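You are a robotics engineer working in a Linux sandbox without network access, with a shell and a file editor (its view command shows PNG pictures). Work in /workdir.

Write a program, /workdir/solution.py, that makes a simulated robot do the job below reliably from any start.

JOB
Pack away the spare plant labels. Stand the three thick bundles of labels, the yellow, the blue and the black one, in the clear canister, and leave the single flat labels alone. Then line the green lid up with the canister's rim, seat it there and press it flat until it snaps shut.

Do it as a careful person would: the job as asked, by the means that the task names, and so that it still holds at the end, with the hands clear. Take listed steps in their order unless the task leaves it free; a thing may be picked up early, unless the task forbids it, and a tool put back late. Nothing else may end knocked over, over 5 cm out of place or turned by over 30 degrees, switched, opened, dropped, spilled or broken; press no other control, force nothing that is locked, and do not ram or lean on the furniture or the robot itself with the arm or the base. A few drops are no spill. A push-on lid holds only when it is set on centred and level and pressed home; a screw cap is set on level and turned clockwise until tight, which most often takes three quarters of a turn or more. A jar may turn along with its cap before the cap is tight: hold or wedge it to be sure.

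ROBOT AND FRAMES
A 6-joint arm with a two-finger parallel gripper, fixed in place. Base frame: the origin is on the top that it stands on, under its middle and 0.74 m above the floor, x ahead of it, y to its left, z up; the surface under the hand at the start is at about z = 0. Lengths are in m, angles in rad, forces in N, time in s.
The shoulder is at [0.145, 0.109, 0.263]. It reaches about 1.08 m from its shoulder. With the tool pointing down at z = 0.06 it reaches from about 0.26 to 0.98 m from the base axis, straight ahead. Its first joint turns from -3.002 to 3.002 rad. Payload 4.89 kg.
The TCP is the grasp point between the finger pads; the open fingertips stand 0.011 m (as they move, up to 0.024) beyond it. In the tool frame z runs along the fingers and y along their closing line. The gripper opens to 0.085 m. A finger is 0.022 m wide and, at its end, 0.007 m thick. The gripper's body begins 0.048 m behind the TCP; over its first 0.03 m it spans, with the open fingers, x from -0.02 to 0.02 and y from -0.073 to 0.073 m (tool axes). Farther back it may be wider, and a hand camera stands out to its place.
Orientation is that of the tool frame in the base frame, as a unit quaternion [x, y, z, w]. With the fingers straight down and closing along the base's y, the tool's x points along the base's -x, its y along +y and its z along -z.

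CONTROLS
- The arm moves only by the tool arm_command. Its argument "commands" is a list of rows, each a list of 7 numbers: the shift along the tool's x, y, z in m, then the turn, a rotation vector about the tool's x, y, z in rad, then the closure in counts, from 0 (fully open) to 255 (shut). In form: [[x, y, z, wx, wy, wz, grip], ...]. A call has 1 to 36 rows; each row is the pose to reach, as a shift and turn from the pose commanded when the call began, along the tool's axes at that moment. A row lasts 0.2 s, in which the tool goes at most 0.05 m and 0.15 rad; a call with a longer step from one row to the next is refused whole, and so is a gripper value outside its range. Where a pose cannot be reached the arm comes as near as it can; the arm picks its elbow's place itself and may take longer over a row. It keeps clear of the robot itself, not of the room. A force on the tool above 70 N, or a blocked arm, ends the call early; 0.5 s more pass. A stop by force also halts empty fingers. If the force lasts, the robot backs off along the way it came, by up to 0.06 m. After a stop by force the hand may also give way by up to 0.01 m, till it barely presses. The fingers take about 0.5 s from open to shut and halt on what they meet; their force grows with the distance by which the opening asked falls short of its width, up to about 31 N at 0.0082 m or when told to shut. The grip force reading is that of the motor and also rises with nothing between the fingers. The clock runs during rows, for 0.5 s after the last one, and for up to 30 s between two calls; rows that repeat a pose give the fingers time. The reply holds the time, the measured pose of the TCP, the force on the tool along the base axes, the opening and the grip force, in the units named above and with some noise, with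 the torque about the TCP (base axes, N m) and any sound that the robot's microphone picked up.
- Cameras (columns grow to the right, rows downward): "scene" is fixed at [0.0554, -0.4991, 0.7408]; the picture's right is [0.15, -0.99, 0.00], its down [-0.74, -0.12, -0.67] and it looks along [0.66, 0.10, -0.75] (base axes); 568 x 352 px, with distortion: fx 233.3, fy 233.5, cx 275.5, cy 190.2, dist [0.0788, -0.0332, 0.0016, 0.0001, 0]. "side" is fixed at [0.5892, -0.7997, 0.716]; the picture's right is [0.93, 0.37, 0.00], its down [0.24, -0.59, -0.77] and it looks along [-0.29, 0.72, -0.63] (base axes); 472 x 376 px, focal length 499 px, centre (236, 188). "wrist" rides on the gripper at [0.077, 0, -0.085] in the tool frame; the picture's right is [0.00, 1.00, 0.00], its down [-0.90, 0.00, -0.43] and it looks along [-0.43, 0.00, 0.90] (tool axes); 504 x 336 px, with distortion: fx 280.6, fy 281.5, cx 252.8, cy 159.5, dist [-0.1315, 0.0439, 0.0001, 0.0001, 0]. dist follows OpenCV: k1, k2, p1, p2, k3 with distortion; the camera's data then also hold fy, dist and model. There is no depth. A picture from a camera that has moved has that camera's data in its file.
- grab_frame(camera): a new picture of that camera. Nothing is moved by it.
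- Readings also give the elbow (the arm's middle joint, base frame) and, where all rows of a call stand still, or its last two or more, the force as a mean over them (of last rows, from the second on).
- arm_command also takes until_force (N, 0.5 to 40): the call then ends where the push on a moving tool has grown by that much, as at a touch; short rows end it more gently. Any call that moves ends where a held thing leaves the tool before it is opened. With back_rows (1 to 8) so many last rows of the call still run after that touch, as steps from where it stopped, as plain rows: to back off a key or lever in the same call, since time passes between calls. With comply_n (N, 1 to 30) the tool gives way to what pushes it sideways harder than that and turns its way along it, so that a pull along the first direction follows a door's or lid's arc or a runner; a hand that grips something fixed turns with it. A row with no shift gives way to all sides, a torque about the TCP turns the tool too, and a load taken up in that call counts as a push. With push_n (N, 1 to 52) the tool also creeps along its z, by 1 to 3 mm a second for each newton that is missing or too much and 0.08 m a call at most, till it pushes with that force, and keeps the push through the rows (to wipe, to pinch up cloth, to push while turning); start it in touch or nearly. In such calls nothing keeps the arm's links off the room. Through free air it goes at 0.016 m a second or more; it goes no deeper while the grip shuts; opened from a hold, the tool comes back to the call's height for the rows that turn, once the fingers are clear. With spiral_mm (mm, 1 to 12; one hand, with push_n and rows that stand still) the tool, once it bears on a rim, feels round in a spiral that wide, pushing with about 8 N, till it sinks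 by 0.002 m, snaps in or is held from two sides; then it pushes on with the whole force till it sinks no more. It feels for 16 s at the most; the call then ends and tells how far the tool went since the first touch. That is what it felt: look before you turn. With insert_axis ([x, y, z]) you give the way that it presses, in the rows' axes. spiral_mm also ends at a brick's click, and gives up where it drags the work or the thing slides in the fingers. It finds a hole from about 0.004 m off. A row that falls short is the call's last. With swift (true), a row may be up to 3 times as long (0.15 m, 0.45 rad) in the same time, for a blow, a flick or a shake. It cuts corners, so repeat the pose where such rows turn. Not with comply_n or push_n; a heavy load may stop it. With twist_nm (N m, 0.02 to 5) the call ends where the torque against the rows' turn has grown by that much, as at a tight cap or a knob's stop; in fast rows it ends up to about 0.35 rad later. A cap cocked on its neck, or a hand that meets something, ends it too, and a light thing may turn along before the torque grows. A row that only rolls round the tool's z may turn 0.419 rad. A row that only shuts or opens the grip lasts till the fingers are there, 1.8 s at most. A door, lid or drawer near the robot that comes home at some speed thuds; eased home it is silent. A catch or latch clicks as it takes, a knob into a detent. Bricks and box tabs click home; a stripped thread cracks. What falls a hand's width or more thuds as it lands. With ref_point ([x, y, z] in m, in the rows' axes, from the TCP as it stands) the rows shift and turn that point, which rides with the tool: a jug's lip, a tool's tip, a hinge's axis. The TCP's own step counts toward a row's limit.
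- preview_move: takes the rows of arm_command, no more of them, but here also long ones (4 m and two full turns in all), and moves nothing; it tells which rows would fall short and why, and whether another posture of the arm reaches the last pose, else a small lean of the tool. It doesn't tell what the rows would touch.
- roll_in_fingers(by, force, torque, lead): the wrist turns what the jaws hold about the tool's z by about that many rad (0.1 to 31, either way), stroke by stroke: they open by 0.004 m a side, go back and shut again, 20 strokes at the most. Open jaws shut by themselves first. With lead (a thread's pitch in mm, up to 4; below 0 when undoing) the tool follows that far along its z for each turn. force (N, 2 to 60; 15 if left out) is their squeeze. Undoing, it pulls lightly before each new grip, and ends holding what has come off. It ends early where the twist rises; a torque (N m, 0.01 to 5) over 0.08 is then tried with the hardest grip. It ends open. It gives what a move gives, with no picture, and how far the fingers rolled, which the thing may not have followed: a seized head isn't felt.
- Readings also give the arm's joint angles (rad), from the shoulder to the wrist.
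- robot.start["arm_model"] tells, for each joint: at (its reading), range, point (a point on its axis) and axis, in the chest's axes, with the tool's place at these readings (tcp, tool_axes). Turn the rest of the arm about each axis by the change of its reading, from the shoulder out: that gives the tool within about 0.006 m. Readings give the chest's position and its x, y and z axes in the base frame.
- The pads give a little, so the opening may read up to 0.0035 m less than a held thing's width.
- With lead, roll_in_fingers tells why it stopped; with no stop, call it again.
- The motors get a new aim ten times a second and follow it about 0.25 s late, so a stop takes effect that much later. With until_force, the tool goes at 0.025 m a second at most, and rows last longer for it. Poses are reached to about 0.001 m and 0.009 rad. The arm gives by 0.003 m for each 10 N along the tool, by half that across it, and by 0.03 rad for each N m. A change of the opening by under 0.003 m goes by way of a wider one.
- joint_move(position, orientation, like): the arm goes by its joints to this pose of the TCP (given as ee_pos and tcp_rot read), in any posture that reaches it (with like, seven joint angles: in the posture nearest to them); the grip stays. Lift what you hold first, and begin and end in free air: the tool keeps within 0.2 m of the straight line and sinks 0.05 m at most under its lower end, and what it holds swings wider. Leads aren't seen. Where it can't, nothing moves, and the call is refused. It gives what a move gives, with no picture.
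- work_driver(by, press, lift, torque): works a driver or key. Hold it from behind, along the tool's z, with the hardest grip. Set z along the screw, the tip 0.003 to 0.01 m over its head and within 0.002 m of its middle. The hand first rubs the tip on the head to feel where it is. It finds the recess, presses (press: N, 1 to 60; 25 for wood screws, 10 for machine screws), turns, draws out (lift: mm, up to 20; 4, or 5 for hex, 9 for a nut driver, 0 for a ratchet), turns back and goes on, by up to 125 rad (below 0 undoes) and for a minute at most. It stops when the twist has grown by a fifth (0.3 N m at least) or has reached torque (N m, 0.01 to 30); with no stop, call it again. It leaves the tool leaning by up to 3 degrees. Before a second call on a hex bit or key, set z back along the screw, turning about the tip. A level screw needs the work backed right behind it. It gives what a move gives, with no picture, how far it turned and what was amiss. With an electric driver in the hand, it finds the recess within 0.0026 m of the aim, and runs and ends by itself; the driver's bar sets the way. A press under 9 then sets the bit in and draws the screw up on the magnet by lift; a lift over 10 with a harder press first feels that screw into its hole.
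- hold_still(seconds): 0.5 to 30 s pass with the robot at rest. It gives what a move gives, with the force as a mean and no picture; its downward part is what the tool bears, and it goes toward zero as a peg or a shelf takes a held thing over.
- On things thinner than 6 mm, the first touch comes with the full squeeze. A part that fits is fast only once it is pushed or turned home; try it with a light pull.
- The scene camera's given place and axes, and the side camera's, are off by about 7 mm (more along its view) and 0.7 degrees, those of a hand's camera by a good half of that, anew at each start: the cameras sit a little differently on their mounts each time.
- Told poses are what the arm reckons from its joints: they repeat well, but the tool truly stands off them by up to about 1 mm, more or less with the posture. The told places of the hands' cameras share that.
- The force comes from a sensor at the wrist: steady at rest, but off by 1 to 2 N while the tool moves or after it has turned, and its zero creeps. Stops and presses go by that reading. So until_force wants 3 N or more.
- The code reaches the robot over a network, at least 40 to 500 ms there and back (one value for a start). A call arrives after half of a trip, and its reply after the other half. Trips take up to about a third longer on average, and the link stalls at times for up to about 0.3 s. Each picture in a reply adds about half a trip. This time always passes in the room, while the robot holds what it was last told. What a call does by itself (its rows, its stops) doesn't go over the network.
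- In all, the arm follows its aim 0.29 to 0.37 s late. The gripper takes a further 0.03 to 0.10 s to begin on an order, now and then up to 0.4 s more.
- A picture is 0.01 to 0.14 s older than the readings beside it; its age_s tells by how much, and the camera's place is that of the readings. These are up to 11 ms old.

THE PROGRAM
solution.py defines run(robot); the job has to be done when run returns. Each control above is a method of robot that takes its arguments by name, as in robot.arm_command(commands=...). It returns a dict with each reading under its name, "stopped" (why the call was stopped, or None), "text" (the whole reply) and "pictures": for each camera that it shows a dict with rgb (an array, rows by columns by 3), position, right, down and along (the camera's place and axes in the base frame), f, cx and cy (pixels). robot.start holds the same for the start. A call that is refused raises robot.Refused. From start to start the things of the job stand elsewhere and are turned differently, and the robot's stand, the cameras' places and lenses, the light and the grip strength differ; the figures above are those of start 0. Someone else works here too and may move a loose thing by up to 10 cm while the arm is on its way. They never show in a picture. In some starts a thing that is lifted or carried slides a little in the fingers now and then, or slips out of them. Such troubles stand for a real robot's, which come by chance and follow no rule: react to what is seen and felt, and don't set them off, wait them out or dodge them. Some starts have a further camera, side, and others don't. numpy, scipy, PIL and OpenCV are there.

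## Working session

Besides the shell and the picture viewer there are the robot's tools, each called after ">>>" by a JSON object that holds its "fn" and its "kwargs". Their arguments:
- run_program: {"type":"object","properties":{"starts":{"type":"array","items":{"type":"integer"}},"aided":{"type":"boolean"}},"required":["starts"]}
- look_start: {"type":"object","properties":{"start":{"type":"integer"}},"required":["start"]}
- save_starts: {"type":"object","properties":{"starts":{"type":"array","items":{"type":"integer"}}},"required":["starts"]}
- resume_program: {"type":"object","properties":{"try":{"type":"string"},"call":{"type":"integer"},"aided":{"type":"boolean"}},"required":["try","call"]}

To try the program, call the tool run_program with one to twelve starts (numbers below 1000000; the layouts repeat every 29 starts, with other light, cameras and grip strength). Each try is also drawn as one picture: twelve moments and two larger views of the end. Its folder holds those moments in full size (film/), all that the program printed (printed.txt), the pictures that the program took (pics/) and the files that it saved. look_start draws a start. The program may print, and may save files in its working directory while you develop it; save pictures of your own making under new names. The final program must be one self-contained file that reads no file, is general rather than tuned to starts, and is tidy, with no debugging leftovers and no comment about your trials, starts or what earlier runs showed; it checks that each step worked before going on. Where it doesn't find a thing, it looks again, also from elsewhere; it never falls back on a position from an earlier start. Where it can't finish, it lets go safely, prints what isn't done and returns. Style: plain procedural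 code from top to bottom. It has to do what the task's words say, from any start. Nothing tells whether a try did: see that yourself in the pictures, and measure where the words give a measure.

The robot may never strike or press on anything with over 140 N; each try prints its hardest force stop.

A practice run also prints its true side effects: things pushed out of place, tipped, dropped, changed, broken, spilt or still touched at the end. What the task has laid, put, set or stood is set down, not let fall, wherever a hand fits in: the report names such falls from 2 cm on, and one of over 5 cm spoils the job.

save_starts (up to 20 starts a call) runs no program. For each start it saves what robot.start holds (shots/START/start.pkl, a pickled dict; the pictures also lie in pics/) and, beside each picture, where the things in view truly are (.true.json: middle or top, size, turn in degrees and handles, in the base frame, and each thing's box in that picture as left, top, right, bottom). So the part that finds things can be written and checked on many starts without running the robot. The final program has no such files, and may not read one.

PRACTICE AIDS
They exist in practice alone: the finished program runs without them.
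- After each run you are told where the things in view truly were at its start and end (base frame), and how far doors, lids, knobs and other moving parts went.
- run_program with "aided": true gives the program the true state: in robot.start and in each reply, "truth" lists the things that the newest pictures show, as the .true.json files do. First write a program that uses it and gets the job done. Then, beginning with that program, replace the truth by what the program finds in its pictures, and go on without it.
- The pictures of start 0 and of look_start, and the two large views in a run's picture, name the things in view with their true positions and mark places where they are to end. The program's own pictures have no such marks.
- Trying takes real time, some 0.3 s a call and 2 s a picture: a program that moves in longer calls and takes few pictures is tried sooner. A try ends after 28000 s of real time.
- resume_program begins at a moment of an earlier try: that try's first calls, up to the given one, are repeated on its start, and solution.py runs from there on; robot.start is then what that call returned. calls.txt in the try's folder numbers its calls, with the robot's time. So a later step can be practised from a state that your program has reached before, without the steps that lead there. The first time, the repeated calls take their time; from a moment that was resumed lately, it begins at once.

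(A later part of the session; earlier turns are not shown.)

View /workdir/out/a.png

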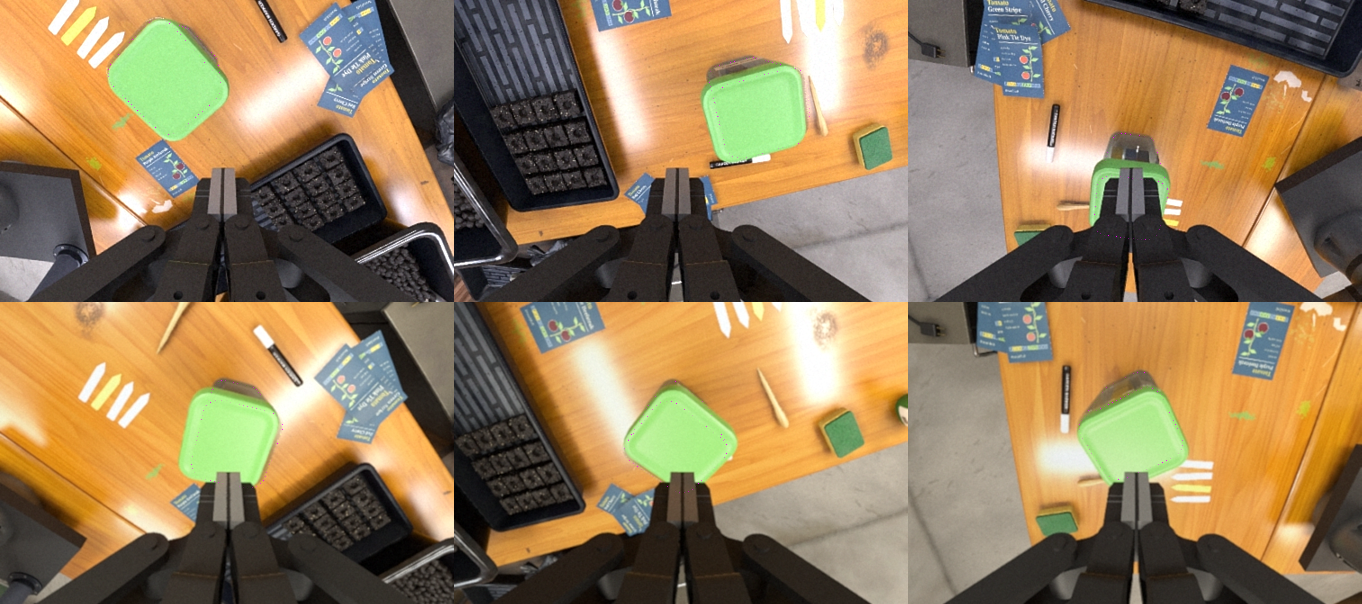

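```bash
cd /workdir; wc -l src/*.py; cat src/a_head.py src/b_arm.py
```

```text
  108 src/a_head.py
  196 src/b_arm.py
  135 src/c_cam.py
  115 src/d_fit.py
  164 src/e_find.py
   90 src/f_room.py
   91 src/g_look.py
  165 src/h_bundles.py
  297 src/i_lid.py
   59 src/j_run.py
 1420 total
"""Stand three bundles of plant labels in a clear canister, then seat its lid and snap it shut.

A pose is a pair: a place and a matrix whose columns are the axes, both in the base frame.
"""
from collections import Counter
from itertools import product
from types import SimpleNamespace

import cv2
import numpy as np
from scipy import ndimage
from scipy.optimize import least_squares
from scipy.spatial.transform import Rotation

UP = np.array([0.0, 0.0, 1.0])
BUNDLES = ("yellow", "blue", "black")
BUNDLE = np.array([0.025, 0.031, 0.138])
CANISTER = np.array([0.124, 0.112, 0.184])
LID = np.array([0.133, 0.121, 0.027])
SIZES = {"canister": CANISTER, "lid": LID, **dict.fromkeys(BUNDLES, BUNDLE)}

FULL_OPENING = 0.0851
TIP = 0.0222                      # fingertips beyond the TCP at an opening near 0.03 m
SHUT_TIP = 0.024
FINGER = 0.022                    # a finger's width
CAMERA_IN_TOOL = np.array([0.077, 0.0, -0.085])
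TRAVEL_Z = 0.38                   # TCP heights at which the hand and its load clear everything
LEVEL_TRAVEL_Z = 0.33

CELL = 0.004                      # the maps of the table
GRID_LOW, GRID_HIGH = (-0.3, -1.0), (1.05, 0.9)

S = SimpleNamespace()             # the robot, its last reply and what is known of the scene


class Trouble(Exception):
    """A step did not work."""


def title(name):
    return f"the {name} bundle" if name in BUNDLES else f"the {name}"


# ---------------------------------------------------------------- geometry

def first(option):
    return option[0]


def wrap(angle):
    return (angle + np.pi) % (2 * np.pi) - np.pi


def heading(angle):
    return np.array([np.cos(angle), np.sin(angle), 0.0])


def bearing(vector):
    return np.arctan2(vector[1], vector[0])


def unit(vector):
    return vector / (np.linalg.norm(vector) + 1e-12)


def turn(vector):
    return cv2.Rodrigues(np.asarray(vector, float))[0]


def turn_vector(R):
    return Rotation.from_matrix(R).as_rotvec()


def turn_onto(a, b):
    """The shortest turn that brings direction a onto b."""
    return turn(unit(np.cross(a, b)) * np.arccos(np.clip(a @ b, -1, 1)))


def at_height(point, z):
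    return np.array([point[0], point[1], z])


def shifted(pose, offset):
    """The pose moved along its own axes."""
    return pose[0] + pose[1] @ offset, pose[1]


def within(frame, pose):
    return frame[1].T @ (pose[0] - frame[0]), frame[1].T @ pose[1]


def out_of(frame, pose):
    return frame[0] + frame[1] @ pose[0], frame[1] @ pose[1]


def placed(points, pose):
    return points.reshape(-1, 3) @ pose[1].T + pose[0]


def box_corners(low, high):
    return np.array([[x, y, z] for x in (low[0], high[0]) for y in (low[1], high[1]) for z in (low[2], high[2])])


def pointing_down(yaw):
    """Fingers down; the camera looks along yaw and the jaws close across it."""
    return np.column_stack([-heading(yaw), heading(yaw + np.pi / 2), -UP])


# ---------------------------------------------------------------- arm

JOINTS = [0, 1, 3, 4, 5, 6]       # the readings that belong to real joints
POST = np.array([-0.14, -0.14])   # the post on the robot's stand
POST_ANGLE = -1.9                 # the first joint's angle at which the forearm nears it
WRIST = 0.242                     # the last two joints' axes cross this far behind the TCP


def load_arm_model(start):
    model, chest = start["arm_model"], np.array(start["chest position"])
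    axes = np.array(model["axis"])[JOINTS]
    S.arm = SimpleNamespace(
        zero=np.array(model["at"])[JOINTS], limits=np.array(model["range"])[JOINTS],
        points=np.array(model["point"])[JOINTS] + chest,
        axes=axes / np.linalg.norm(axes, axis=1, keepdims=True),
        tcp=np.array(model["tcp"]) + chest,
        tool=Rotation.from_matrix(np.array(model["tool_axes"]).T).as_matrix())
    S.arm.limits[0, 0] = POST_ANGLE


def forward(q):
    """Tool place and axes, and each joint's point and axis, at joint angles q."""
    R, shift, points, axes = np.eye(3), np.zeros(3), [], []
    for point, axis, angle in zip(S.arm.points, S.arm.axes, q - S.arm.zero):
        points.append(R @ point + shift)
        axes.append(R @ axis)
        Q = turn(axis * angle)
        shift, R = shift + R @ (point - Q @ point), R @ Q
    return R @ S.arm.tcp + shift, R @ S.arm.tool, np.array(points), np.array(axes)


def inverse(p, R, seed):
    """Joint angles near seed that reach the pose, or None."""
    q = np.array(seed, float)
    for _ in range(40):
        place, tool, points, axes = forward(q)
        error = np.r_[p - place, 0.3 * turn_vector(R @ tool.T)]
        if np.linalg.norm(error) < 2e-4:
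            middle = S.arm.limits.mean(1)
            q = wrap(q - middle) + middle
            inside = (q > S.arm.limits[:, 0] + 0.04) & (q < S.arm.limits[:, 1] - 0.04)
            return q if inside.all() else None
        J = np.vstack([np.cross(axes, place - points).T, 0.3 * axes.T])
        step = np.linalg.solve(J.T @ J + 1e-5 * np.eye(6), J.T @ error)
        q += step / max(1.0, np.abs(step).max() / 0.5)
    return None


def is_level(R):
    return abs(R[2, 1]) > 0.7


def posture(p, R):
    """Joint angles for a pose, with the hand hanging from the wrist or held out level, or None."""
    base = bearing(p - WRIST * R[:, 2]) - 0.25
    if is_level(R):
        return inverse(p, R, [base, 1.0, 1.2, 0.63, wrap(bearing(R[:, 2]) - base - np.pi / 2), -R[2, 1] * np.pi / 2])
    return inverse(p, R, [base, 0.2, 1.5, 1.3, np.pi / 2, wrap(base - bearing(R[:, 1]) + np.pi / 2)])


def over(p, R):
    """The pose raised to the height for travel."""
    return at_height(p, max(p[2], LEVEL_TRAVEL_Z if is_level(R) else TRAVEL_Z)), R


def strain(qs):
    """0 if the arm runs through the postures with ease; more near its limits; infinite beyond them.

    Among the limits are the post, the base, and a wrist folded so far that the hand meets the forearm."""
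    if any(q is None for q in qs) or np.abs(np.diff(qs, axis=0)).max(initial=0) > 2.5:
        return np.inf
    if any(np.hypot(*p[:2]) < 0.22 or np.hypot(*points[2, :2] - POST) < 0.11 for p, _, points, _ in map(forward, qs)):
        return np.inf
    _, _, elbow, slope, wrist, _ = np.transpose(qs)
    folded = np.abs(wrist) - np.where(wrist > 0, np.minimum(2.13 + 0.73 * slope, 2.62), 2.62)
    excess = np.max([elbow - 2.45, 0.8 - elbow, 0.45 - np.abs(wrist), folded + 0.15], initial=0)
    return 8 * excess if folded.max() < 0 else np.inf


def arm_spine(q):
    """Points along the middle of the forearm and the wrist."""
    p, R, (_, _, elbow, near, far, _), _ = forward(q)
    centre = p - WRIST * R[:, 2]
    links = [np.linspace(1.2 * a - 0.2 * b, b, 4) for a, b in ((near, far), (far, centre))]
    return np.vstack([np.linspace(elbow, near, 10), *links, centre - 0.02 * R[:, 2]])


def joints():
    return np.array(S.reply["joint angles"])[JOINTS]


def tool_pose():
    return np.array(S.reply["ee_pos"], float), Rotation.from_quat(S.reply["tcp_rot"]).as_matrix()


def command(control, **arguments):
    """Call one of the robot's moves. Returns why it stopped early, or None."""
    try:
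        S.reply = control(**arguments)
    except S.robot.Refused as refusal:
        raise Trouble(f"a move was refused: {refusal}")
    S.snapped |= "snap" in str(S.reply.get("heard"))
    if S.held and ("left the tool" in (S.reply["stopped"] or "") or S.reply["grip_width"] < 0.01):
        name, S.held = S.held, None
        S.last[name] = tool_pose()
        raise Trouble(f"{title(name)} slipped out")
    return S.reply["stopped"]


def dwell(rows, **options):
    """Stay at the commanded pose for so many rows."""
    command(S.robot.arm_command, commands=[[0.0] * 6 + [S.grip]] * rows, **options)


def follow(poses, **options):
    """Run through the poses, one a row. Returns why the move stopped early, or None."""
    poses = list(poses) + [poses[-1]]
    for k in range(0, len(poses), 36):
        here, part = tool_pose(), poses[k:k + 36]
        rows = [[*map(float, p), *map(float, turn_vector(R)), S.grip] for p, R in (within(here, pose) for pose in part)]
        stopped = command(S.robot.arm_command, commands=rows, **options)
        if stopped:
            return stopped
        p, R = within(tool_pose(), part[-1])
        if np.linalg.norm(p) > 0.012 or np.linalg.norm(turn_vector(R)) > 0.06:
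            raise Trouble("the arm fell short of a pose")
    return None


def path(poses, step):
    """Short steps from where the tool is through the poses."""
    steps, (p0, R0) = [], tool_pose()
    for p1, R1 in poses:
        w = turn_vector(R0.T @ R1)
        n = int(max(np.linalg.norm(p1 - p0) / step, np.linalg.norm(w) / min(0.1, 7 * step))) + 1
        steps += [(p0 + (p1 - p0) * k / n, R0 @ turn(w * k / n)) for k in range(1, n + 1)]
        p0, R0 = p1, R1
    return steps


def move(*poses, step=0.025, **options):
    """Go through the poses in straight lines. Returns whether a touch that was asked for ended the move."""
    stopped = follow(path(poses, step), **options)
    if stopped and "left the tool" in stopped:    # not a held thing, but one that the fingers only touched
        stopped = follow(path(poses[-1:], step), **options)
    if stopped and "until_force" not in options:
        raise Trouble(stopped)
    return bool(stopped)


def waypoints(p, R, stride):
    """Postures, a stride apart, from over the tool's pose to over this one."""
    start, goal = inverse(*over(*tool_pose()), joints()), posture(*over(p, R))
    if goal is None:
        raise Trouble("a pose is out of reach")
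    start = joints() if start is None else start
    return np.linspace(start, goal, int((np.abs(goal - start) * [1, 1, 1, 1, 1, 0.5]).max() / stride) + 2)


def travel(p, R):
    """Cross the table by the joints, above everything on it, then come down on the pose."""
    *between, goal = waypoints(p, R, 0.9)[1:]
    legs = [(q, over(*forward(q)[:2])) for q in between if strain([q]) < 1.2] + [(goal, over(p, R))]
    if over(*tool_pose())[0][2] > tool_pose()[0][2] + 0.01:
        move(over(*tool_pose()))
    for q, (place, axes) in legs:
        stopped = command(S.robot.joint_move, position=place.tolist(), like=np.insert(q, 2, 0).tolist(),
                          orientation=Rotation.from_matrix(axes).as_quat().tolist())
        if stopped:
            raise Trouble(stopped)
    if p[2] < tool_pose()[0][2] - 0.005:
        move((p, R))


def set_grip(opening):
    """Open the jaws to this width, or shut them with 0. Returns the width reached."""
    S.grip = int(round(255 * (1 - opening / FULL_OPENING)))
    dwell(4)
    return S.reply["grip_width"]


def take(name, narrowest, widest):
    """Shut the jaws on a thing, and note how it lies in the hand."""
    pose = S.things.pop(name)
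    if not narrowest < set_grip(0) < widest:
        set_grip(0.045)
        raise Trouble("the jaws did not close on the right thing")
    S.held, S.hold = name, within(tool_pose(), pose)


def release(opening):
    name, S.held = S.held, None
    note(name, out_of(tool_pose(), S.hold))
    set_grip(opening)
```

```bash
cd /workdir; cat src/c_cam.py src/d_fit.py src/e_find.py
```

```text
# ---------------------------------------------------------------- wrist camera

def hand_parts(opening):
    """Corner sets of convex parts, in the tool frame, that cover the hand."""
    tip, half = TIP - 0.011 * (opening / FULL_OPENING) ** 4, opening / 2
    parts = [box_corners([-0.0375, -0.0375, -0.24], [0.0375, 0.0375, -0.075]),
             box_corners([-0.02, -0.045, -0.08], [0.02, 0.045, -0.048]),
             box_corners([-0.057, -0.025, -0.115], [0.1, 0.025, -0.075])]
    for side in ([1, 1, 1], [1, -1, 1]):
        pad = box_corners([-0.011, half, tip - 0.038], [0.011, half + 0.007, tip])
        back = box_corners([-0.009, half, tip - 0.038], [0.009, half + 0.013, tip - 0.007])
        link = np.vstack([box_corners([-0.0135, half + 0.004, tip - 0.042], [0.0135, half + 0.018, tip - 0.032]),
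                          box_corners([-0.0135, 0.01, tip - 0.085], [0.0135, half + 0.038, tip - 0.055])])
        parts += [pad * side, back * side, link * side]
    return parts


def make_view(picture, tool, opening):
    view = SimpleNamespace(
        rgb=cv2.GaussianBlur(picture["rgb"].astype(np.float32), (0, 0), 0.7), tool=tool,
        place=np.array(picture["position"], float), dist=np.array(picture.get("dist", np.zeros(5)), float),
        axes=np.column_stack([picture["right"], picture["down"], picture["along"]]),
        focal=np.array([picture["f"], picture.get("fy", picture["f"])]),
        centre=np.array([picture["cx"], picture["cy"]]))
    view.free = np.ones(view.rgb.shape[:2], np.uint8)
    for part in hand_parts(opening)[3:]:
        paint(view.free, view, placed(part, tool))
    view.free = cv2.erode(view.free, np.ones((13, 13), np.uint8), borderValue=1)
    return view


def look():
    dwell(1)
    picture = S.robot.grab_frame(camera="wrist")["pictures"]["wrist"]
    return make_view(picture, tool_pose(), S.reply["grip_width"])


def camera(view, mount=None):
    """Place and axes of the camera, corrected for how it sits on its mount."""
    mount = S.mount if mount is None else mount
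    return view.place + view.axes @ mount[:3], view.axes @ turn(mount[3:])


def project(view, points):
    """Pixels of points; those far outside the lens's field are put off the picture."""
    place, axes = camera(view)
    local = (points - place) @ axes
    depth = np.maximum(local[..., 2], 1e-4)
    x, y = local[..., 0] / depth, local[..., 1] / depth
    k1, k2, p1, p2, k3 = view.dist
    r2 = np.minimum(x * x + y * y, 2.0)
    gain = 1 + r2 * (k1 + r2 * (k2 + r2 * k3))
    bent = np.stack([x * gain + 2 * p1 * x * y + p2 * (r2 + 2 * x * x),
                     y * gain + 2 * p2 * x * y + p1 * (r2 + 2 * y * y)], -1)
    return np.clip(bent * view.focal + view.centre, -5000, 5000)


def sample(image, pixels, nearest=False):
    flat = pixels.reshape(-1, 2).astype(np.float32)
    padded = np.vstack([flat, np.zeros((256 - len(flat) % 256, 2), np.float32)]).reshape(-1, 256, 2)
    values = cv2.remap(image, padded, None, cv2.INTER_NEAREST if nearest else cv2.INTER_LINEAR)
    return values.reshape(-1, *image.shape[2:])[:len(flat)].reshape(pixels.shape[:-1] + image.shape[2:])


def visible(view, pixels):
    height, width = view.free.shape
    inside = (pixels > 2).all(-1) & (pixels < [width - 3, height - 3]).all(-1)
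    return inside & (sample(view.free, pixels, nearest=True) > 0)


def paint(mask, view, corners):
    """Blank out the picture of a convex thing."""
    return cv2.fillConvexPoly(mask, cv2.convexHull(np.rint(project(view, corners)).astype(np.int32)), 0)


def without(view, corners):
    """The view, less what a convex thing covers."""
    return SimpleNamespace(**{**vars(view), "free": paint(view.free.copy(), view, corners)})


def without_shade(view):
    """The view with every pixel equally bright, so that only edges between colours are left."""
    return SimpleNamespace(**{**vars(view), "rgb": 150 * (view.rgb + 10) / (view.rgb.mean(-1, keepdims=True) + 10)})


def plane_grid(cell, z=0.0, low=GRID_LOW, high=GRID_HIGH):
    x, y = np.meshgrid(np.arange(low[0], high[0], cell), np.arange(low[1], high[1], cell), indexing="ij")
    return np.stack([x, y, np.full_like(x, z)], -1)


def table_matches(views):
    """Pairs of sight lines, in their cameras' axes, that meet the same spot of the table."""
    grid, maps, matches = plane_grid(0.002), [], []
    for view in views:
        pixels = project(view, grid)
        grey = np.log(sample(view.rgb, pixels).sum(-1) + 30)
        detail = cv2.GaussianBlur(grey, (0, 0), 1.0) - cv2.GaussianBlur(grey, (0, 0), 5.0)
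        seen = cv2.erode(visible(view, pixels).astype(np.uint8), np.ones((25, 25), np.uint8))
        maps.append(((128 + 120 * np.tanh(detail * 8)).astype(np.uint8), seen))
    flow = dict(winSize=(19, 19), maxLevel=2)
    for i, (first, seen_first) in enumerate(maps):
        for j, (second, seen_second) in enumerate(maps[:i]):
            a = cv2.goodFeaturesToTrack(first, 150, 0.03, 8, mask=seen_first & seen_second, blockSize=9)
            if a is None:
                continue
            b, found, _ = cv2.calcOpticalFlowPyrLK(first, second, a, None, **flow)
            again = cv2.calcOpticalFlowPyrLK(second, first, b, None, **flow)[0]
            good = (found[:, 0] > 0) & (np.linalg.norm(again - a, axis=-1)[:, 0] < 0.3)
            good &= np.linalg.norm(b - a, axis=-1)[:, 0] < 14
            pair = []
            for view, cells in ((views[i], a), (views[j], b)):
                place, axes = camera(view)
                spots = grid[0, 0] + 0.002 * np.c_[cells[good, 0, ::-1], np.zeros(good.sum())]
                pair.append((view, (spots - place) @ axes))
            matches.append(pair)
    return matches


def calibrate(views):
    """Find how the camera sits on its mount: all views must agree on the table's pattern."""
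    def spots(view, rays, mount):
        place, axes = camera(view, mount)
        rays = rays @ axes.T
        return place[:2] - rays[:, :2] * place[2] / rays[:, 2:]

    def misfit(mount):
        gaps = [(spots(*a, mount) - spots(*b, mount)).ravel() for a, b in matches]
        return np.concatenate(gaps + [mount * np.repeat([0.15, 0.1], 3)]) * 1000

    for scales in ((4.0, 1.5), (0.7,)):
        matches = table_matches(views)
        for scale in scales:
            S.mount = least_squares(misfit, S.mount, loss="cauchy", f_scale=scale, x_scale=0.003).x


# ---------------------------------------------------------------- fitting shapes to edges

def ring(length, width, corner, z):
    """A rectangle with round corners."""
    points = []
    for k, signs in enumerate(([1, 1, 0], [-1, 1, 0], [-1, -1, 0], [1, -1, 0])):
        middle = (np.array([length, width, 0]) / 2 - corner) * signs + z * UP
        angles = (k + np.linspace(0, 1, 6 if corner else 1)) * np.pi / 2
        points += [middle + corner * heading(angle) for angle in angles]
    return points


BUNDLE_SHAPE = np.array([ring(0.023, 0.0285, 0, -0.069), ring(0.023, 0.0285, 0, 0.0675)])
BUNDLE_TOP = BUNDLE_SHAPE[[1, 1]]
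CANISTER_SHAPE = np.array([ring(0.107, 0.0968, 0.023, -0.092), ring(0.1225, 0.11, 0.023, 0.09)])
LID_SHAPE = np.array([ring(0.1328, 0.1208, 0.0285, -0.0135), ring(0.129, 0.1165, 0.0265, 0.0125)])
SHAPES = {"canister": CANISTER_SHAPE, "lid": LID_SHAPE, **dict.fromkeys(BUNDLES, BUNDLE_SHAPE)}

# How far a thing is likely to be off: one row for each way in which it may shift or turn.
ON_TABLE = np.diag([0.02, 0.02, 0, 0, 0, 0.5])[[0, 1, 5]]
RESTING = np.diag([0.02, 0.02, 0.002, 0.04, 0.04, 0.5])
NEAR = (8.0, 4.0, 2.0, 1.0)       # blurs, in pixels, for things close to the camera and for others
FAR = (3.0, 1.5, 0.8)


def edge_points(view, shape, pose, spacing=4.0):
    """Points on the outline of a shape and round the end that faces the camera, with their tangents."""
    corners, n = placed(shape, pose), shape.shape[1]
    place, axes = camera(view)
    local = (corners - place) @ axes
    if local[:, 2].min() < 0.02:
        return np.zeros((0, 3)), np.zeros((0, 3))
    flat = (local[:, :2] / local[:, 2:] * view.focal).astype(np.float32)
    loops = [cv2.convexHull(flat, returnPoints=False).ravel()]
    height = (place - pose[0]) @ pose[1][:, 2]
    if abs(height) > 1.5 * shape[-1, 0, 2]:
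        loops.append(np.arange(n) + (len(corners) - n) * (height > 0))
    pairs = {tuple(sorted(pair)) for loop in loops for pair in zip(loop, np.roll(loop, 1))}
    points, tangents = [], []
    for i, j in pairs:
        count = int(min(np.linalg.norm(flat[j] - flat[i]) / spacing + 0.7, 150))
        points.append(corners[i] + np.outer((np.arange(count) + 0.5) / max(count, 1), corners[j] - corners[i]))
        tangents.append(np.tile(corners[j] - corners[i], (count, 1)))
    return np.vstack(points), np.vstack(tangents)


def edge_profiles(view, shape, pose, offsets):
    """Edge strength across the expected edges, and how far each moves (px) as the thing shifts and turns."""
    points, tangents = edge_points(view, shape, pose)
    pixels = project(view, points)
    keep = visible(view, pixels)
    points, tangents, pixels = points[keep], tangents[keep], pixels[keep]
    slopes = np.stack([project(view, points + 1e-4 * axis) - pixels for axis in np.eye(3)], -1) / 1e-4
    along = np.einsum("kij,kj->ki", slopes, tangents)
    along /= np.linalg.norm(along, axis=1, keepdims=True) + 1e-9
    normals = along[:, ::-1] * [1, -1]
    shift = np.einsum("ki,kij->kj", normals, slopes)
    across = pixels[:, None] + offsets[:, None] * normals[:, None]
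    colours = np.log(sum(sample(view.rgb, across + k * along[:, None]) for k in (-1.2, 0, 1.2)) / 3 + 25)
    change = np.linalg.norm(np.gradient(colours, offsets, axis=1), axis=-1)
    crest = ndimage.maximum_filter1d(change, 7, axis=1)
    strength = (change / (crest + 1e-6)) ** 8 * crest ** 2 / (crest ** 2 + 0.04 ** 2) * visible(view, across)
    return strength, np.hstack([shift, np.cross(points - pose[0], shift)])


def fit(shape, pose, views, freedom, blurs=FAR):
    """Move a shape onto the edges in the views. Returns the pose and the share of its edges that they bear out."""
    total = np.zeros(len(freedom))
    for blur in blurs:
        offsets = np.arange(-3 * blur - 2, 3 * blur + 2.01, 0.5)
        found = [edge_profiles(view, shape, pose, offsets) for view in views]
        strength, J = np.vstack([f[0] for f in found]), np.vstack([f[1] for f in found]) @ freedom.T
        if len(J) < 12:
            return pose, 0.0
        step = np.zeros(len(freedom))
        for _ in range(12):
            votes = strength * np.exp(-0.5 * ((offsets - (J @ step)[:, None]) / blur) ** 2)
            weight = 0.3 / (votes.sum(1) + 0.5) / blur ** 2
            step = np.linalg.solve(J.T @ (J * (weight * votes.sum(1))[:, None]) + np.eye(len(step)),
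                                   J.T @ (weight * (votes @ offsets)) - total)
        total += step
        change = step @ freedom
        pose = pose[0] + change[:3], turn(change[3:]) @ pose[1]
    return pose, votes.max(1).mean()


def best_fit(shape, guesses, views, freedom):
    """The best of the fits, from several guesses, to a thing that is close to the camera."""
    return max((fit(shape, guess, views, freedom, NEAR) for guess in guesses), key=lambda item: item[1])


def edge_directions(view):
    """A picture of the edges, each as a unit vector at twice its angle, so that its sign drops out."""
    down, right = np.gradient(np.log(view.rgb + 25), axis=(0, 1))
    doubled = ((right + 1j * down) ** 2).sum(-1)
    doubled *= view.free / (np.abs(doubled) + 0.03 ** 2)
    return cv2.GaussianBlur(np.dstack([doubled.real, doubled.imag]).astype(np.float32), (0, 0), 1.0)


def scan(shape, middle, views, reach):
    """The few upright poses near middle whose outlines lie best along edges."""
    views = [view for view in views if visible(view, project(view, placed(shape, (middle, np.eye(3))))).mean() > 0.3]
    edges = [edge_directions(view) for view in views]
    shifts, found = plane_grid(0.005, 0, (-reach, -reach), (reach, reach)).reshape(-1, 1, 3), []
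    for yaw in np.arange(0, np.pi, np.pi / 16):
        score = np.zeros(len(shifts))
        for view, image in zip(views, edges):
            points, tangents = edge_points(view, shape, (middle, turn(UP * yaw)), 10.0)
            along = (project(view, points + 0.01 * tangents) - project(view, points)) @ [1, 1j]
            normal = -np.exp(2j * np.angle(along))
            score += (sample(image, project(view, points + shifts)) @ [1, -1j] @ normal).real
        found.append((score.max(), (middle + shifts[score.argmax(), 0], turn(UP * yaw))))
    return [pose for _, pose in sorted(found, key=lambda item: -item[0])[:4]]


# ---------------------------------------------------------------- finding things

# Colours as multiples of the table's: of faces turned up, and of the bundles' sides.
TINTS = {"yellow": [1.16, 1.55, 1.5], "blue": [0.47, 0.84, 2.45], "black": [0.47, 0.68, 1.42],
         "lid": [0.75, 1.58, 1.93], "canister": [0.77, 0.87, 1.2]}
SIDE_TINTS = {"yellow": [0.78, 0.86, 0.56], "blue": [0.47, 0.58, 1.15], "black": [0.44, 0.45, 0.62]}


def gaps(points, name, pose=None):
    """How far the points are from a thing, taken as a box with round upright corners."""
    (p, R), size = pose or S.things[name], SIZES[name]
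    corner = 0.2 * size[:2].min()
    beyond = np.abs((points - p) @ R) - size / 2 + [corner, corner, 0]
    return np.maximum(np.linalg.norm(np.maximum(beyond[..., :2], 0), axis=-1) - corner, beyond[..., 2])


def in_canister(name, pose=None):
    pose = pose or S.things.get(name)
    return name in BUNDLES and pose and "canister" in S.last and gaps(pose[0], "canister", S.last["canister"]) < 0


def note(name, pose):
    """Take down a thing's pose. What stands in the canister has moved along with it."""
    if name == "canister" and name in S.last:
        if pose[1][:, 0] @ S.last[name][1][:, 0] < 0:
            pose = pose[0], pose[1] * [-1, -1, 1]
        for other in filter(in_canister, BUNDLES):
            note(other, out_of(pose, within(S.last[name], S.things[other])))
    S.things[name] = S.last[name] = pose


def table_colour(views):
    colours = np.vstack([view.rgb[view.free > 0][::11] for view in views])
    hue, saturation, value = cv2.cvtColor(colours[None] / 255, cv2.COLOR_RGB2HSV)[0].T
    return np.median(colours[(hue > 15) & (hue < 42) & (saturation > 0.5) & (value > 0.3)], axis=0)


def likeness(colours, tint, shade=0.3, cast=0.14):
    gap = np.log((colours + 8) / (np.minimum(S.wood * np.float32(tint), 255) + 8))
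    light = gap.mean(-1)
    return np.exp(-0.5 * ((light / shade) ** 2 + ((gap - light[..., None]) ** 2).sum(-1) / cast ** 2))


def plane_map(views, grid, measure):
    """The mean, over the views, of a measure of what they show at the grid's points."""
    total, count = 0.0, 1.0
    for view in views:
        pixels = project(view, grid)
        seen = visible(view, pixels)
        total, count = total + measure(sample(view.rgb, pixels)) * seen, count + seen
    return total / count


def patch(length, width, yaw=0.0):
    """A filter, in grid cells, that averages over a turned rectangle."""
    cells = plane_grid(CELL, 0, (-0.096, -0.096), (0.098, 0.098)) @ turn(UP * yaw)
    inside = (np.abs(cells[..., 0]) < length / 2) & (np.abs(cells[..., 1]) < width / 2)
    return inside / inside.sum()


def peaks(scores, grid, count):
    """The best places in a stack of score maps, each with the index of its map."""
    best = np.max(scores, axis=0)
    i, j = np.nonzero((best == ndimage.maximum_filter(best, 15)) & (best > 0))
    return [(grid[i[k], j[k]], np.argmax([score[i[k], j[k]] for score in scores]))
            for k in np.argsort(-best[i, j])[:count]]


def colour_match(name, pose, views):
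    """Near 1 if the views show the thing's colour on whichever of its faces is turned up."""
    k = np.argmax(np.abs(pose[1][2]))
    points = box_corners(-0.25 * SIZES[name], 0.25 * SIZES[name])
    points[:, k] = np.sign(pose[1][2, k]) * (SIZES[name][k] / 2 - 0.001)
    found = []
    for view in views:
        pixels = project(view, placed(points, pose))
        found += list(likeness(sample(view.rgb, pixels)[visible(view, pixels)], TINTS[name], 0.4, 0.2))
    match = min(1.0, 2 * sum(found) / (len(found) + 1))
    return 0.75 + 0.25 * match if name == "canister" else match


def rate(name, pose, freedom, views, blurs=FAR, lenience=1.0):
    """Fit a guess at a thing's pose. Returns the pose and how sure it is.

    Of a bundle in the canister only the top can be relied on to show."""
    edges = list(map(without_shade, views)) if name == "lid" else views
    pose, support = fit(BUNDLE_TOP if in_canister(name, pose) else SHAPES[name], pose, edges, freedom, blurs)
    return pose, support * min(1.0, lenience * colour_match(name, pose, views))


def canister_guesses(views):
    """Poses whose outline fits, round each place where the table shows through a tint."""
    grid = plane_grid(CELL, 0.7 * CANISTER[2])
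    tint = plane_map(views, grid, lambda colours: likeness(colours, TINTS["canister"], 0.3, 0.1))
    return [(pose, ON_TABLE) for p, _ in peaks([cv2.filter2D(tint, -1, patch(0.1, 0.1)) * S.table], grid, 3)
            for pose in scan(CANISTER_SHAPE, at_height(p, CANISTER[2] / 2), views, 0.1)]


def lid_guesses(views):
    """Poses at the greenest place on the table, and at the height of the canister's rim."""
    guesses = []
    for z, freedom in ((LID[2] / 2, ON_TABLE), (CANISTER[2], RESTING)):
        grid = plane_grid(CELL, z + LID[2] / 2)
        green = plane_map(views, grid, lambda colours: likeness(colours, TINTS["lid"]))
        guesses += [(pose, freedom) for p, _ in peaks([cv2.filter2D(green, -1, patch(0.12, 0.12))], grid, 1)
                    for pose in scan(LID_SHAPE, at_height(p, z), views, 0.03)]
    return guesses


def bundle_guesses(name, views):
    """Poses at small patches of its colour as high as a standing bundle, and at strips on the table."""
    def shows(tint, z, *tolerances):
        return plane_map(views, plane_grid(CELL, z), lambda colours: likeness(colours, tint, *tolerances))

    grid, yaws = plane_grid(CELL), np.arange(0, np.pi, np.pi / 16)
    tops = cv2.filter2D(shows(TINTS[name], BUNDLE[2]), -1, patch(0.02, 0.02) - patch(0.06, 0.06))
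    tops *= 0.2 + shows(SIDE_TINTS[name], 0.6 * BUNDLE[2], 0.4, 0.25)
    guesses = [((at_height(p, BUNDLE[2] / 2), turn(UP * yaw)), ON_TABLE)
               for p, _ in peaks([tops], grid, 4) for yaw in yaws[::4]]
    low = shows(TINTS[name], BUNDLE[0])
    strips = [cv2.filter2D(low, -1, patch(0.13, 0.022, yaw) - patch(0.18, 0.06, yaw)) for yaw in yaws]
    for p, k in peaks(strips, grid, 4):
        for down in (0, 1):
            R = turn(UP * yaws[k]) @ turn([0, np.pi / 2, 0]) @ turn(UP * down * np.pi / 2)
            guesses.append(((at_height(p, BUNDLE[down] / 2), R), RESTING))
    return guesses


def could_be(point, views):
    """Whether a place is on the table, off the robot's stand and shown by more than one view."""
    shown = sum(visible(view, project(view, point[None]))[0] for view in views)
    return shown > 1 and np.hypot(*point[:2]) > 0.2 and map_value(S.table, point[None])[0] > 0


def is_lookalike(name, pose, sure):
    """Whether the first views showed the same there, while the thing itself was elsewhere."""
    if name not in S.first or np.linalg.norm(pose[0] - S.first[name][0]) < 0.03:
        return False
    return rate(name, pose, 0.1 * ON_TABLE, S.first_views)[1] > sure - 0.2


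def search(name, views):
    """Look for a thing anywhere in the views, and note its pose. Returns whether it was found."""
    if name in BUNDLES:
        guesses = bundle_guesses(name, views)
    else:
        guesses = lid_guesses(views) if name == "lid" else canister_guesses(views)
    rated = [rate(name, pose, freedom, views) for pose, freedom in guesses if could_be(pose[0], views)]
    for pose, sure in sorted(rated, key=lambda item: -item[1]):
        if sure > (0.62 if name in BUNDLES else 0.52) and not is_lookalike(name, pose, sure):
            note(name, pose)
            return True
    return False


def confirm(name, views):
    """Refine a thing's pose with new views, or forget it if it isn't there. Returns whether it is."""
    pose, sure = rate(name, S.things.pop(name), ON_TABLE, views, (5.0, *FAR), 1.5 if name in BUNDLES else 1.0)
    found = sure > (0.55 if name in BUNDLES else 0.42)
    if found:
        note(name, pose)
    return found
```

```bash
cd /workdir; cat src/f_room.py src/g_look.py
```

```text
# ---------------------------------------------------------------- the table and the room on it

def surfaces(colours):
    """Which colours are those of wood, of the grey floor, and of dark or blue things that lie low."""
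    red, green, blue = np.moveaxis(colours / S.wood * [1.0, 0.67, 0.32], -1, 0)
    warmth, hue = (red - blue) / (red + 0.02), (green - blue) / np.maximum(red - blue, 0.01)
    glare = (colours[..., 0] > 248) & (colours[..., 2] < 235)
    wood = (warmth > 0.25) & (hue > 0.25) & (hue < 0.7) & (red > 0.55) | glare
    floor = (np.abs(warmth - 0.05) < 0.2) & (np.abs(green - red) < 0.12) & (red > 0.4) & (red < 1.0)
    dark = (np.maximum(red, green) < 0.43) & (green < 1.3 * red + 0.03)
    return wood, floor, dark | (blue > 1.3 * red) & (blue > green)


def map_value(image, points):
    """What a map of the table holds under the points."""
    return sample(image.astype(np.float32), (points[..., 1::-1] - GRID_LOW[::-1]) / CELL, nearest=True)


def carve_heights(views):
    """How high things may stand: up to where the views show the table or the floor through a place."""
    heights, solid = 0.0, True
    for z in np.arange(0.015, 0.26, 0.025):
        grid, seen, through = plane_grid(2 * CELL, z), 0, 0
        for view in views:
            pixels, place = project(view, grid), camera(view)[0]
            wood, floor, low = surfaces(sample(view.rgb, pixels))
            floor &= map_value(S.table, place + (grid - place) * place[2] / (place[2] - z)) == 0
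            shown = visible(view, pixels)
            seen, through = seen + shown, through + (shown & (wood | floor | low & (z > 0.07)))
        solid = ndimage.binary_dilation(solid & (seen > 0)) & (through < 0.3 * seen - 0.3)
        heights = np.maximum(heights, solid * (z + 0.015))
    return np.kron(ndimage.grey_opening(heights, 2), np.ones((2, 2)))[:S.table.shape[0], :S.table.shape[1]]


def map_table(views):
    """The table's outline, its edges with their outward directions, and its bare places."""
    grid = plane_grid(CELL)
    wood = plane_map(views, grid, lambda colours: surfaces(colours)[0])
    outline = cv2.convexHull(np.argwhere(ndimage.binary_opening(wood > 0.5, iterations=5)).astype(np.int32))
    S.table = cv2.fillConvexPoly(np.zeros(wood.shape, np.uint8), outline[..., ::-1].copy(), 1)
    corners = [grid[i, j] for i, j in cv2.approxPolyDP(outline, 2.5, True)[:, 0]]
    S.edges = [(a, np.cross(unit(b - a), UP)) for a, b in zip(corners, np.roll(corners, -1, 0))
               if np.linalg.norm(b - a) > 0.3]
    S.bare = wood > 0.4


def map_clutter(views):
    """The height of all that is no part of the job."""
    grid, known = plane_grid(CELL), np.zeros(S.table.shape, bool)
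    for name, (p, _) in S.things.items():
        known |= gaps(grid + p[2] * UP, name) < 0.012
    S.bare |= known
    heights = carve_heights(views) * ~known * (np.linalg.norm(grid, axis=-1) > 0.22)
    tall = ndimage.binary_opening(heights > 0.095, np.ones((5, 5)))
    S.heights = np.where(ndimage.binary_dilation(tall, np.ones((15, 15))), 0.25, np.minimum(heights, 0.07))
    S.wide_heights = ndimage.maximum_filter(np.where(S.table, S.heights, -0.5), 15)


def effort(poses, opening, ignore=(), load=()):
    """0 if the arm takes up these poses with ease and, with hand and load, is clear of everything.

    Some 8 or more if it would hit something; infinite if it cannot get there."""
    qs = [posture(*pose) for pose in poses]
    cost = strain(qs)
    if cost == np.inf:
        return cost
    cloud = np.vstack([(part[:, None] * share + part * (1 - share)).reshape(-1, 3)
                       for part in [*hand_parts(opening), *load] for share in (0.2, 0.4)])
    hand, arm = np.vstack([placed(cloud, pose) for pose in poses]), np.vstack([arm_spine(q) for q in qs])
    depth = (map_value(S.heights, hand) - hand[:, 2]) * map_value(S.table, hand)
    cost += min(6.0, 100 * np.mean(depth > 0)) + 60 * np.clip(depth.max(), 0, 0.05)
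    clearances = [(arm[:, 2] - 0.045 - map_value(S.wide_heights, arm)).min(),
                  0.008 + hand[map_value(S.table, hand) > 0, 2].min(initial=1.0)]
    clearances += [gaps(hand, name).min() for name in S.things if name not in ignore]
    clearances += [gaps(arm, name).min() - 0.05 for name in S.things]
    return cost + 1000 * max(0.0, 0.008 - min(clearances))


def free_spots(near):
    """Bare places near a point, well within the table and the arm's reach and away from the job's things."""
    grid = plane_grid(CELL)
    room = ndimage.distance_transform_edt(S.bare & (S.heights < 0.02)) * CELL
    allowed = (ndimage.distance_transform_edt(S.table) * CELL > 0.1) & (room > 0.03)
    allowed &= np.abs(np.linalg.norm(grid, axis=-1) - 0.56) < 0.2
    for name, (p, _) in S.things.items():
        allowed &= gaps(grid + p[2] * UP, name) > 0.085
    score = 2 + 4 * np.minimum(room, 0.07) - np.linalg.norm(grid - at_height(near, 0), axis=-1)
    return [p for p, _ in peaks([score * allowed], grid, 5)]


# ---------------------------------------------------------------- looking about

def look_past_load():
    view = look()
    return without(view, placed(1.15 * SHAPES[S.held], out_of(view.tool, S.hold))) if S.held else view


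def eye_pose(eye, yaw):
    R = pointing_down(yaw)
    return eye - R @ CAMERA_IN_TOOL, R


def look_from(pose):
    travel(*pose)
    return look_past_load()


def survey():
    """Views of the whole table, from two sweeps round the base."""
    sweeps = [(np.linspace(-1.6, 0.85, 7), np.pi / 2), (np.linspace(1.55, -1.3, 7), -np.pi / 2)]
    return [look_from(eye_pose(0.55 * heading(angle) + 0.6 * UP, angle + across))
            for angles, across in sweeps for angle in angles]


def look_round(point, height=0.5):
    """Views of a point from three sides, or as near to them as the arm gets."""
    views = []
    for side in bearing(point) + np.array([-2.0, 0.0, 2.0]):
        for yaw in side + np.array([0.0, 0.5, -0.5, 1.0, -1.0]):
            eye = point - 0.3 * height * heading(yaw)
            pose = eye_pose(np.clip(np.hypot(*eye[:2]), 0.36, 0.74) * heading(bearing(eye)) + height * UP, yaw)
            if strain([posture(*over(*pose))]) < np.inf:
                views.append(look_from(pose))
                break
    return views


def is_covered():
    return "lid" in S.things and S.things["lid"][0][2] > CANISTER[2] / 2


def review(views):
    """Check each thing that the views should show, and search them for all that is missing."""
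    for name in ("lid", "canister", *BUNDLES):
        if name != "lid" and is_covered():
            break
        if name in S.things and could_be(S.things[name][0], views):
            confirm(name, views)
        if name not in S.things and name != S.held:
            search(name, views)


def locate(name):
    """A thing's pose. If it isn't known, look round its last place, then over the whole table."""
    if name not in S.things and name in S.last:
        review(look_round(S.last[name][0]))
    if name not in S.things:
        review(survey())
    if name not in S.things:
        raise Trouble(f"{title(name)} is not to be seen")
    return S.things[name]


def take_stock():
    """Survey the table, find out how the camera sits, and find the things of the job. Returns True."""
    views = survey()
    S.wood = table_colour(views)
    calibrate(views)
    map_table(views)
    for name in ("canister", "lid"):
        search(name, views)
    middle = (locate("canister")[0] + locate("lid")[0]) / 2
    views += look_round(middle, 0.385)
    calibrate(views)
    map_table(views)
    review(views)
    map_clutter(views)
    S.first_views, S.first = views, dict(S.things)
    return True


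def measure_hold(view, swing_axis, swings, spread):
    """Find how the held thing lies in the hand: it may have slid, or swung about one of the tool's axes."""
    pad = np.array([0.0, 0.0, TIP - 0.01])
    freedom = np.diag(spread) @ np.kron(np.eye(2), view.tool[1].T)
    guesses = [(pad + Q @ (S.hold[0] - pad), Q @ S.hold[1]) for Q in map(turn, np.outer(swings, swing_axis))]
    pose, support = best_fit(SHAPES[S.held], [out_of(view.tool, guess) for guess in guesses], [view], freedom)
    if support > 0.5:
        S.hold = within(view.tool, pose)
```

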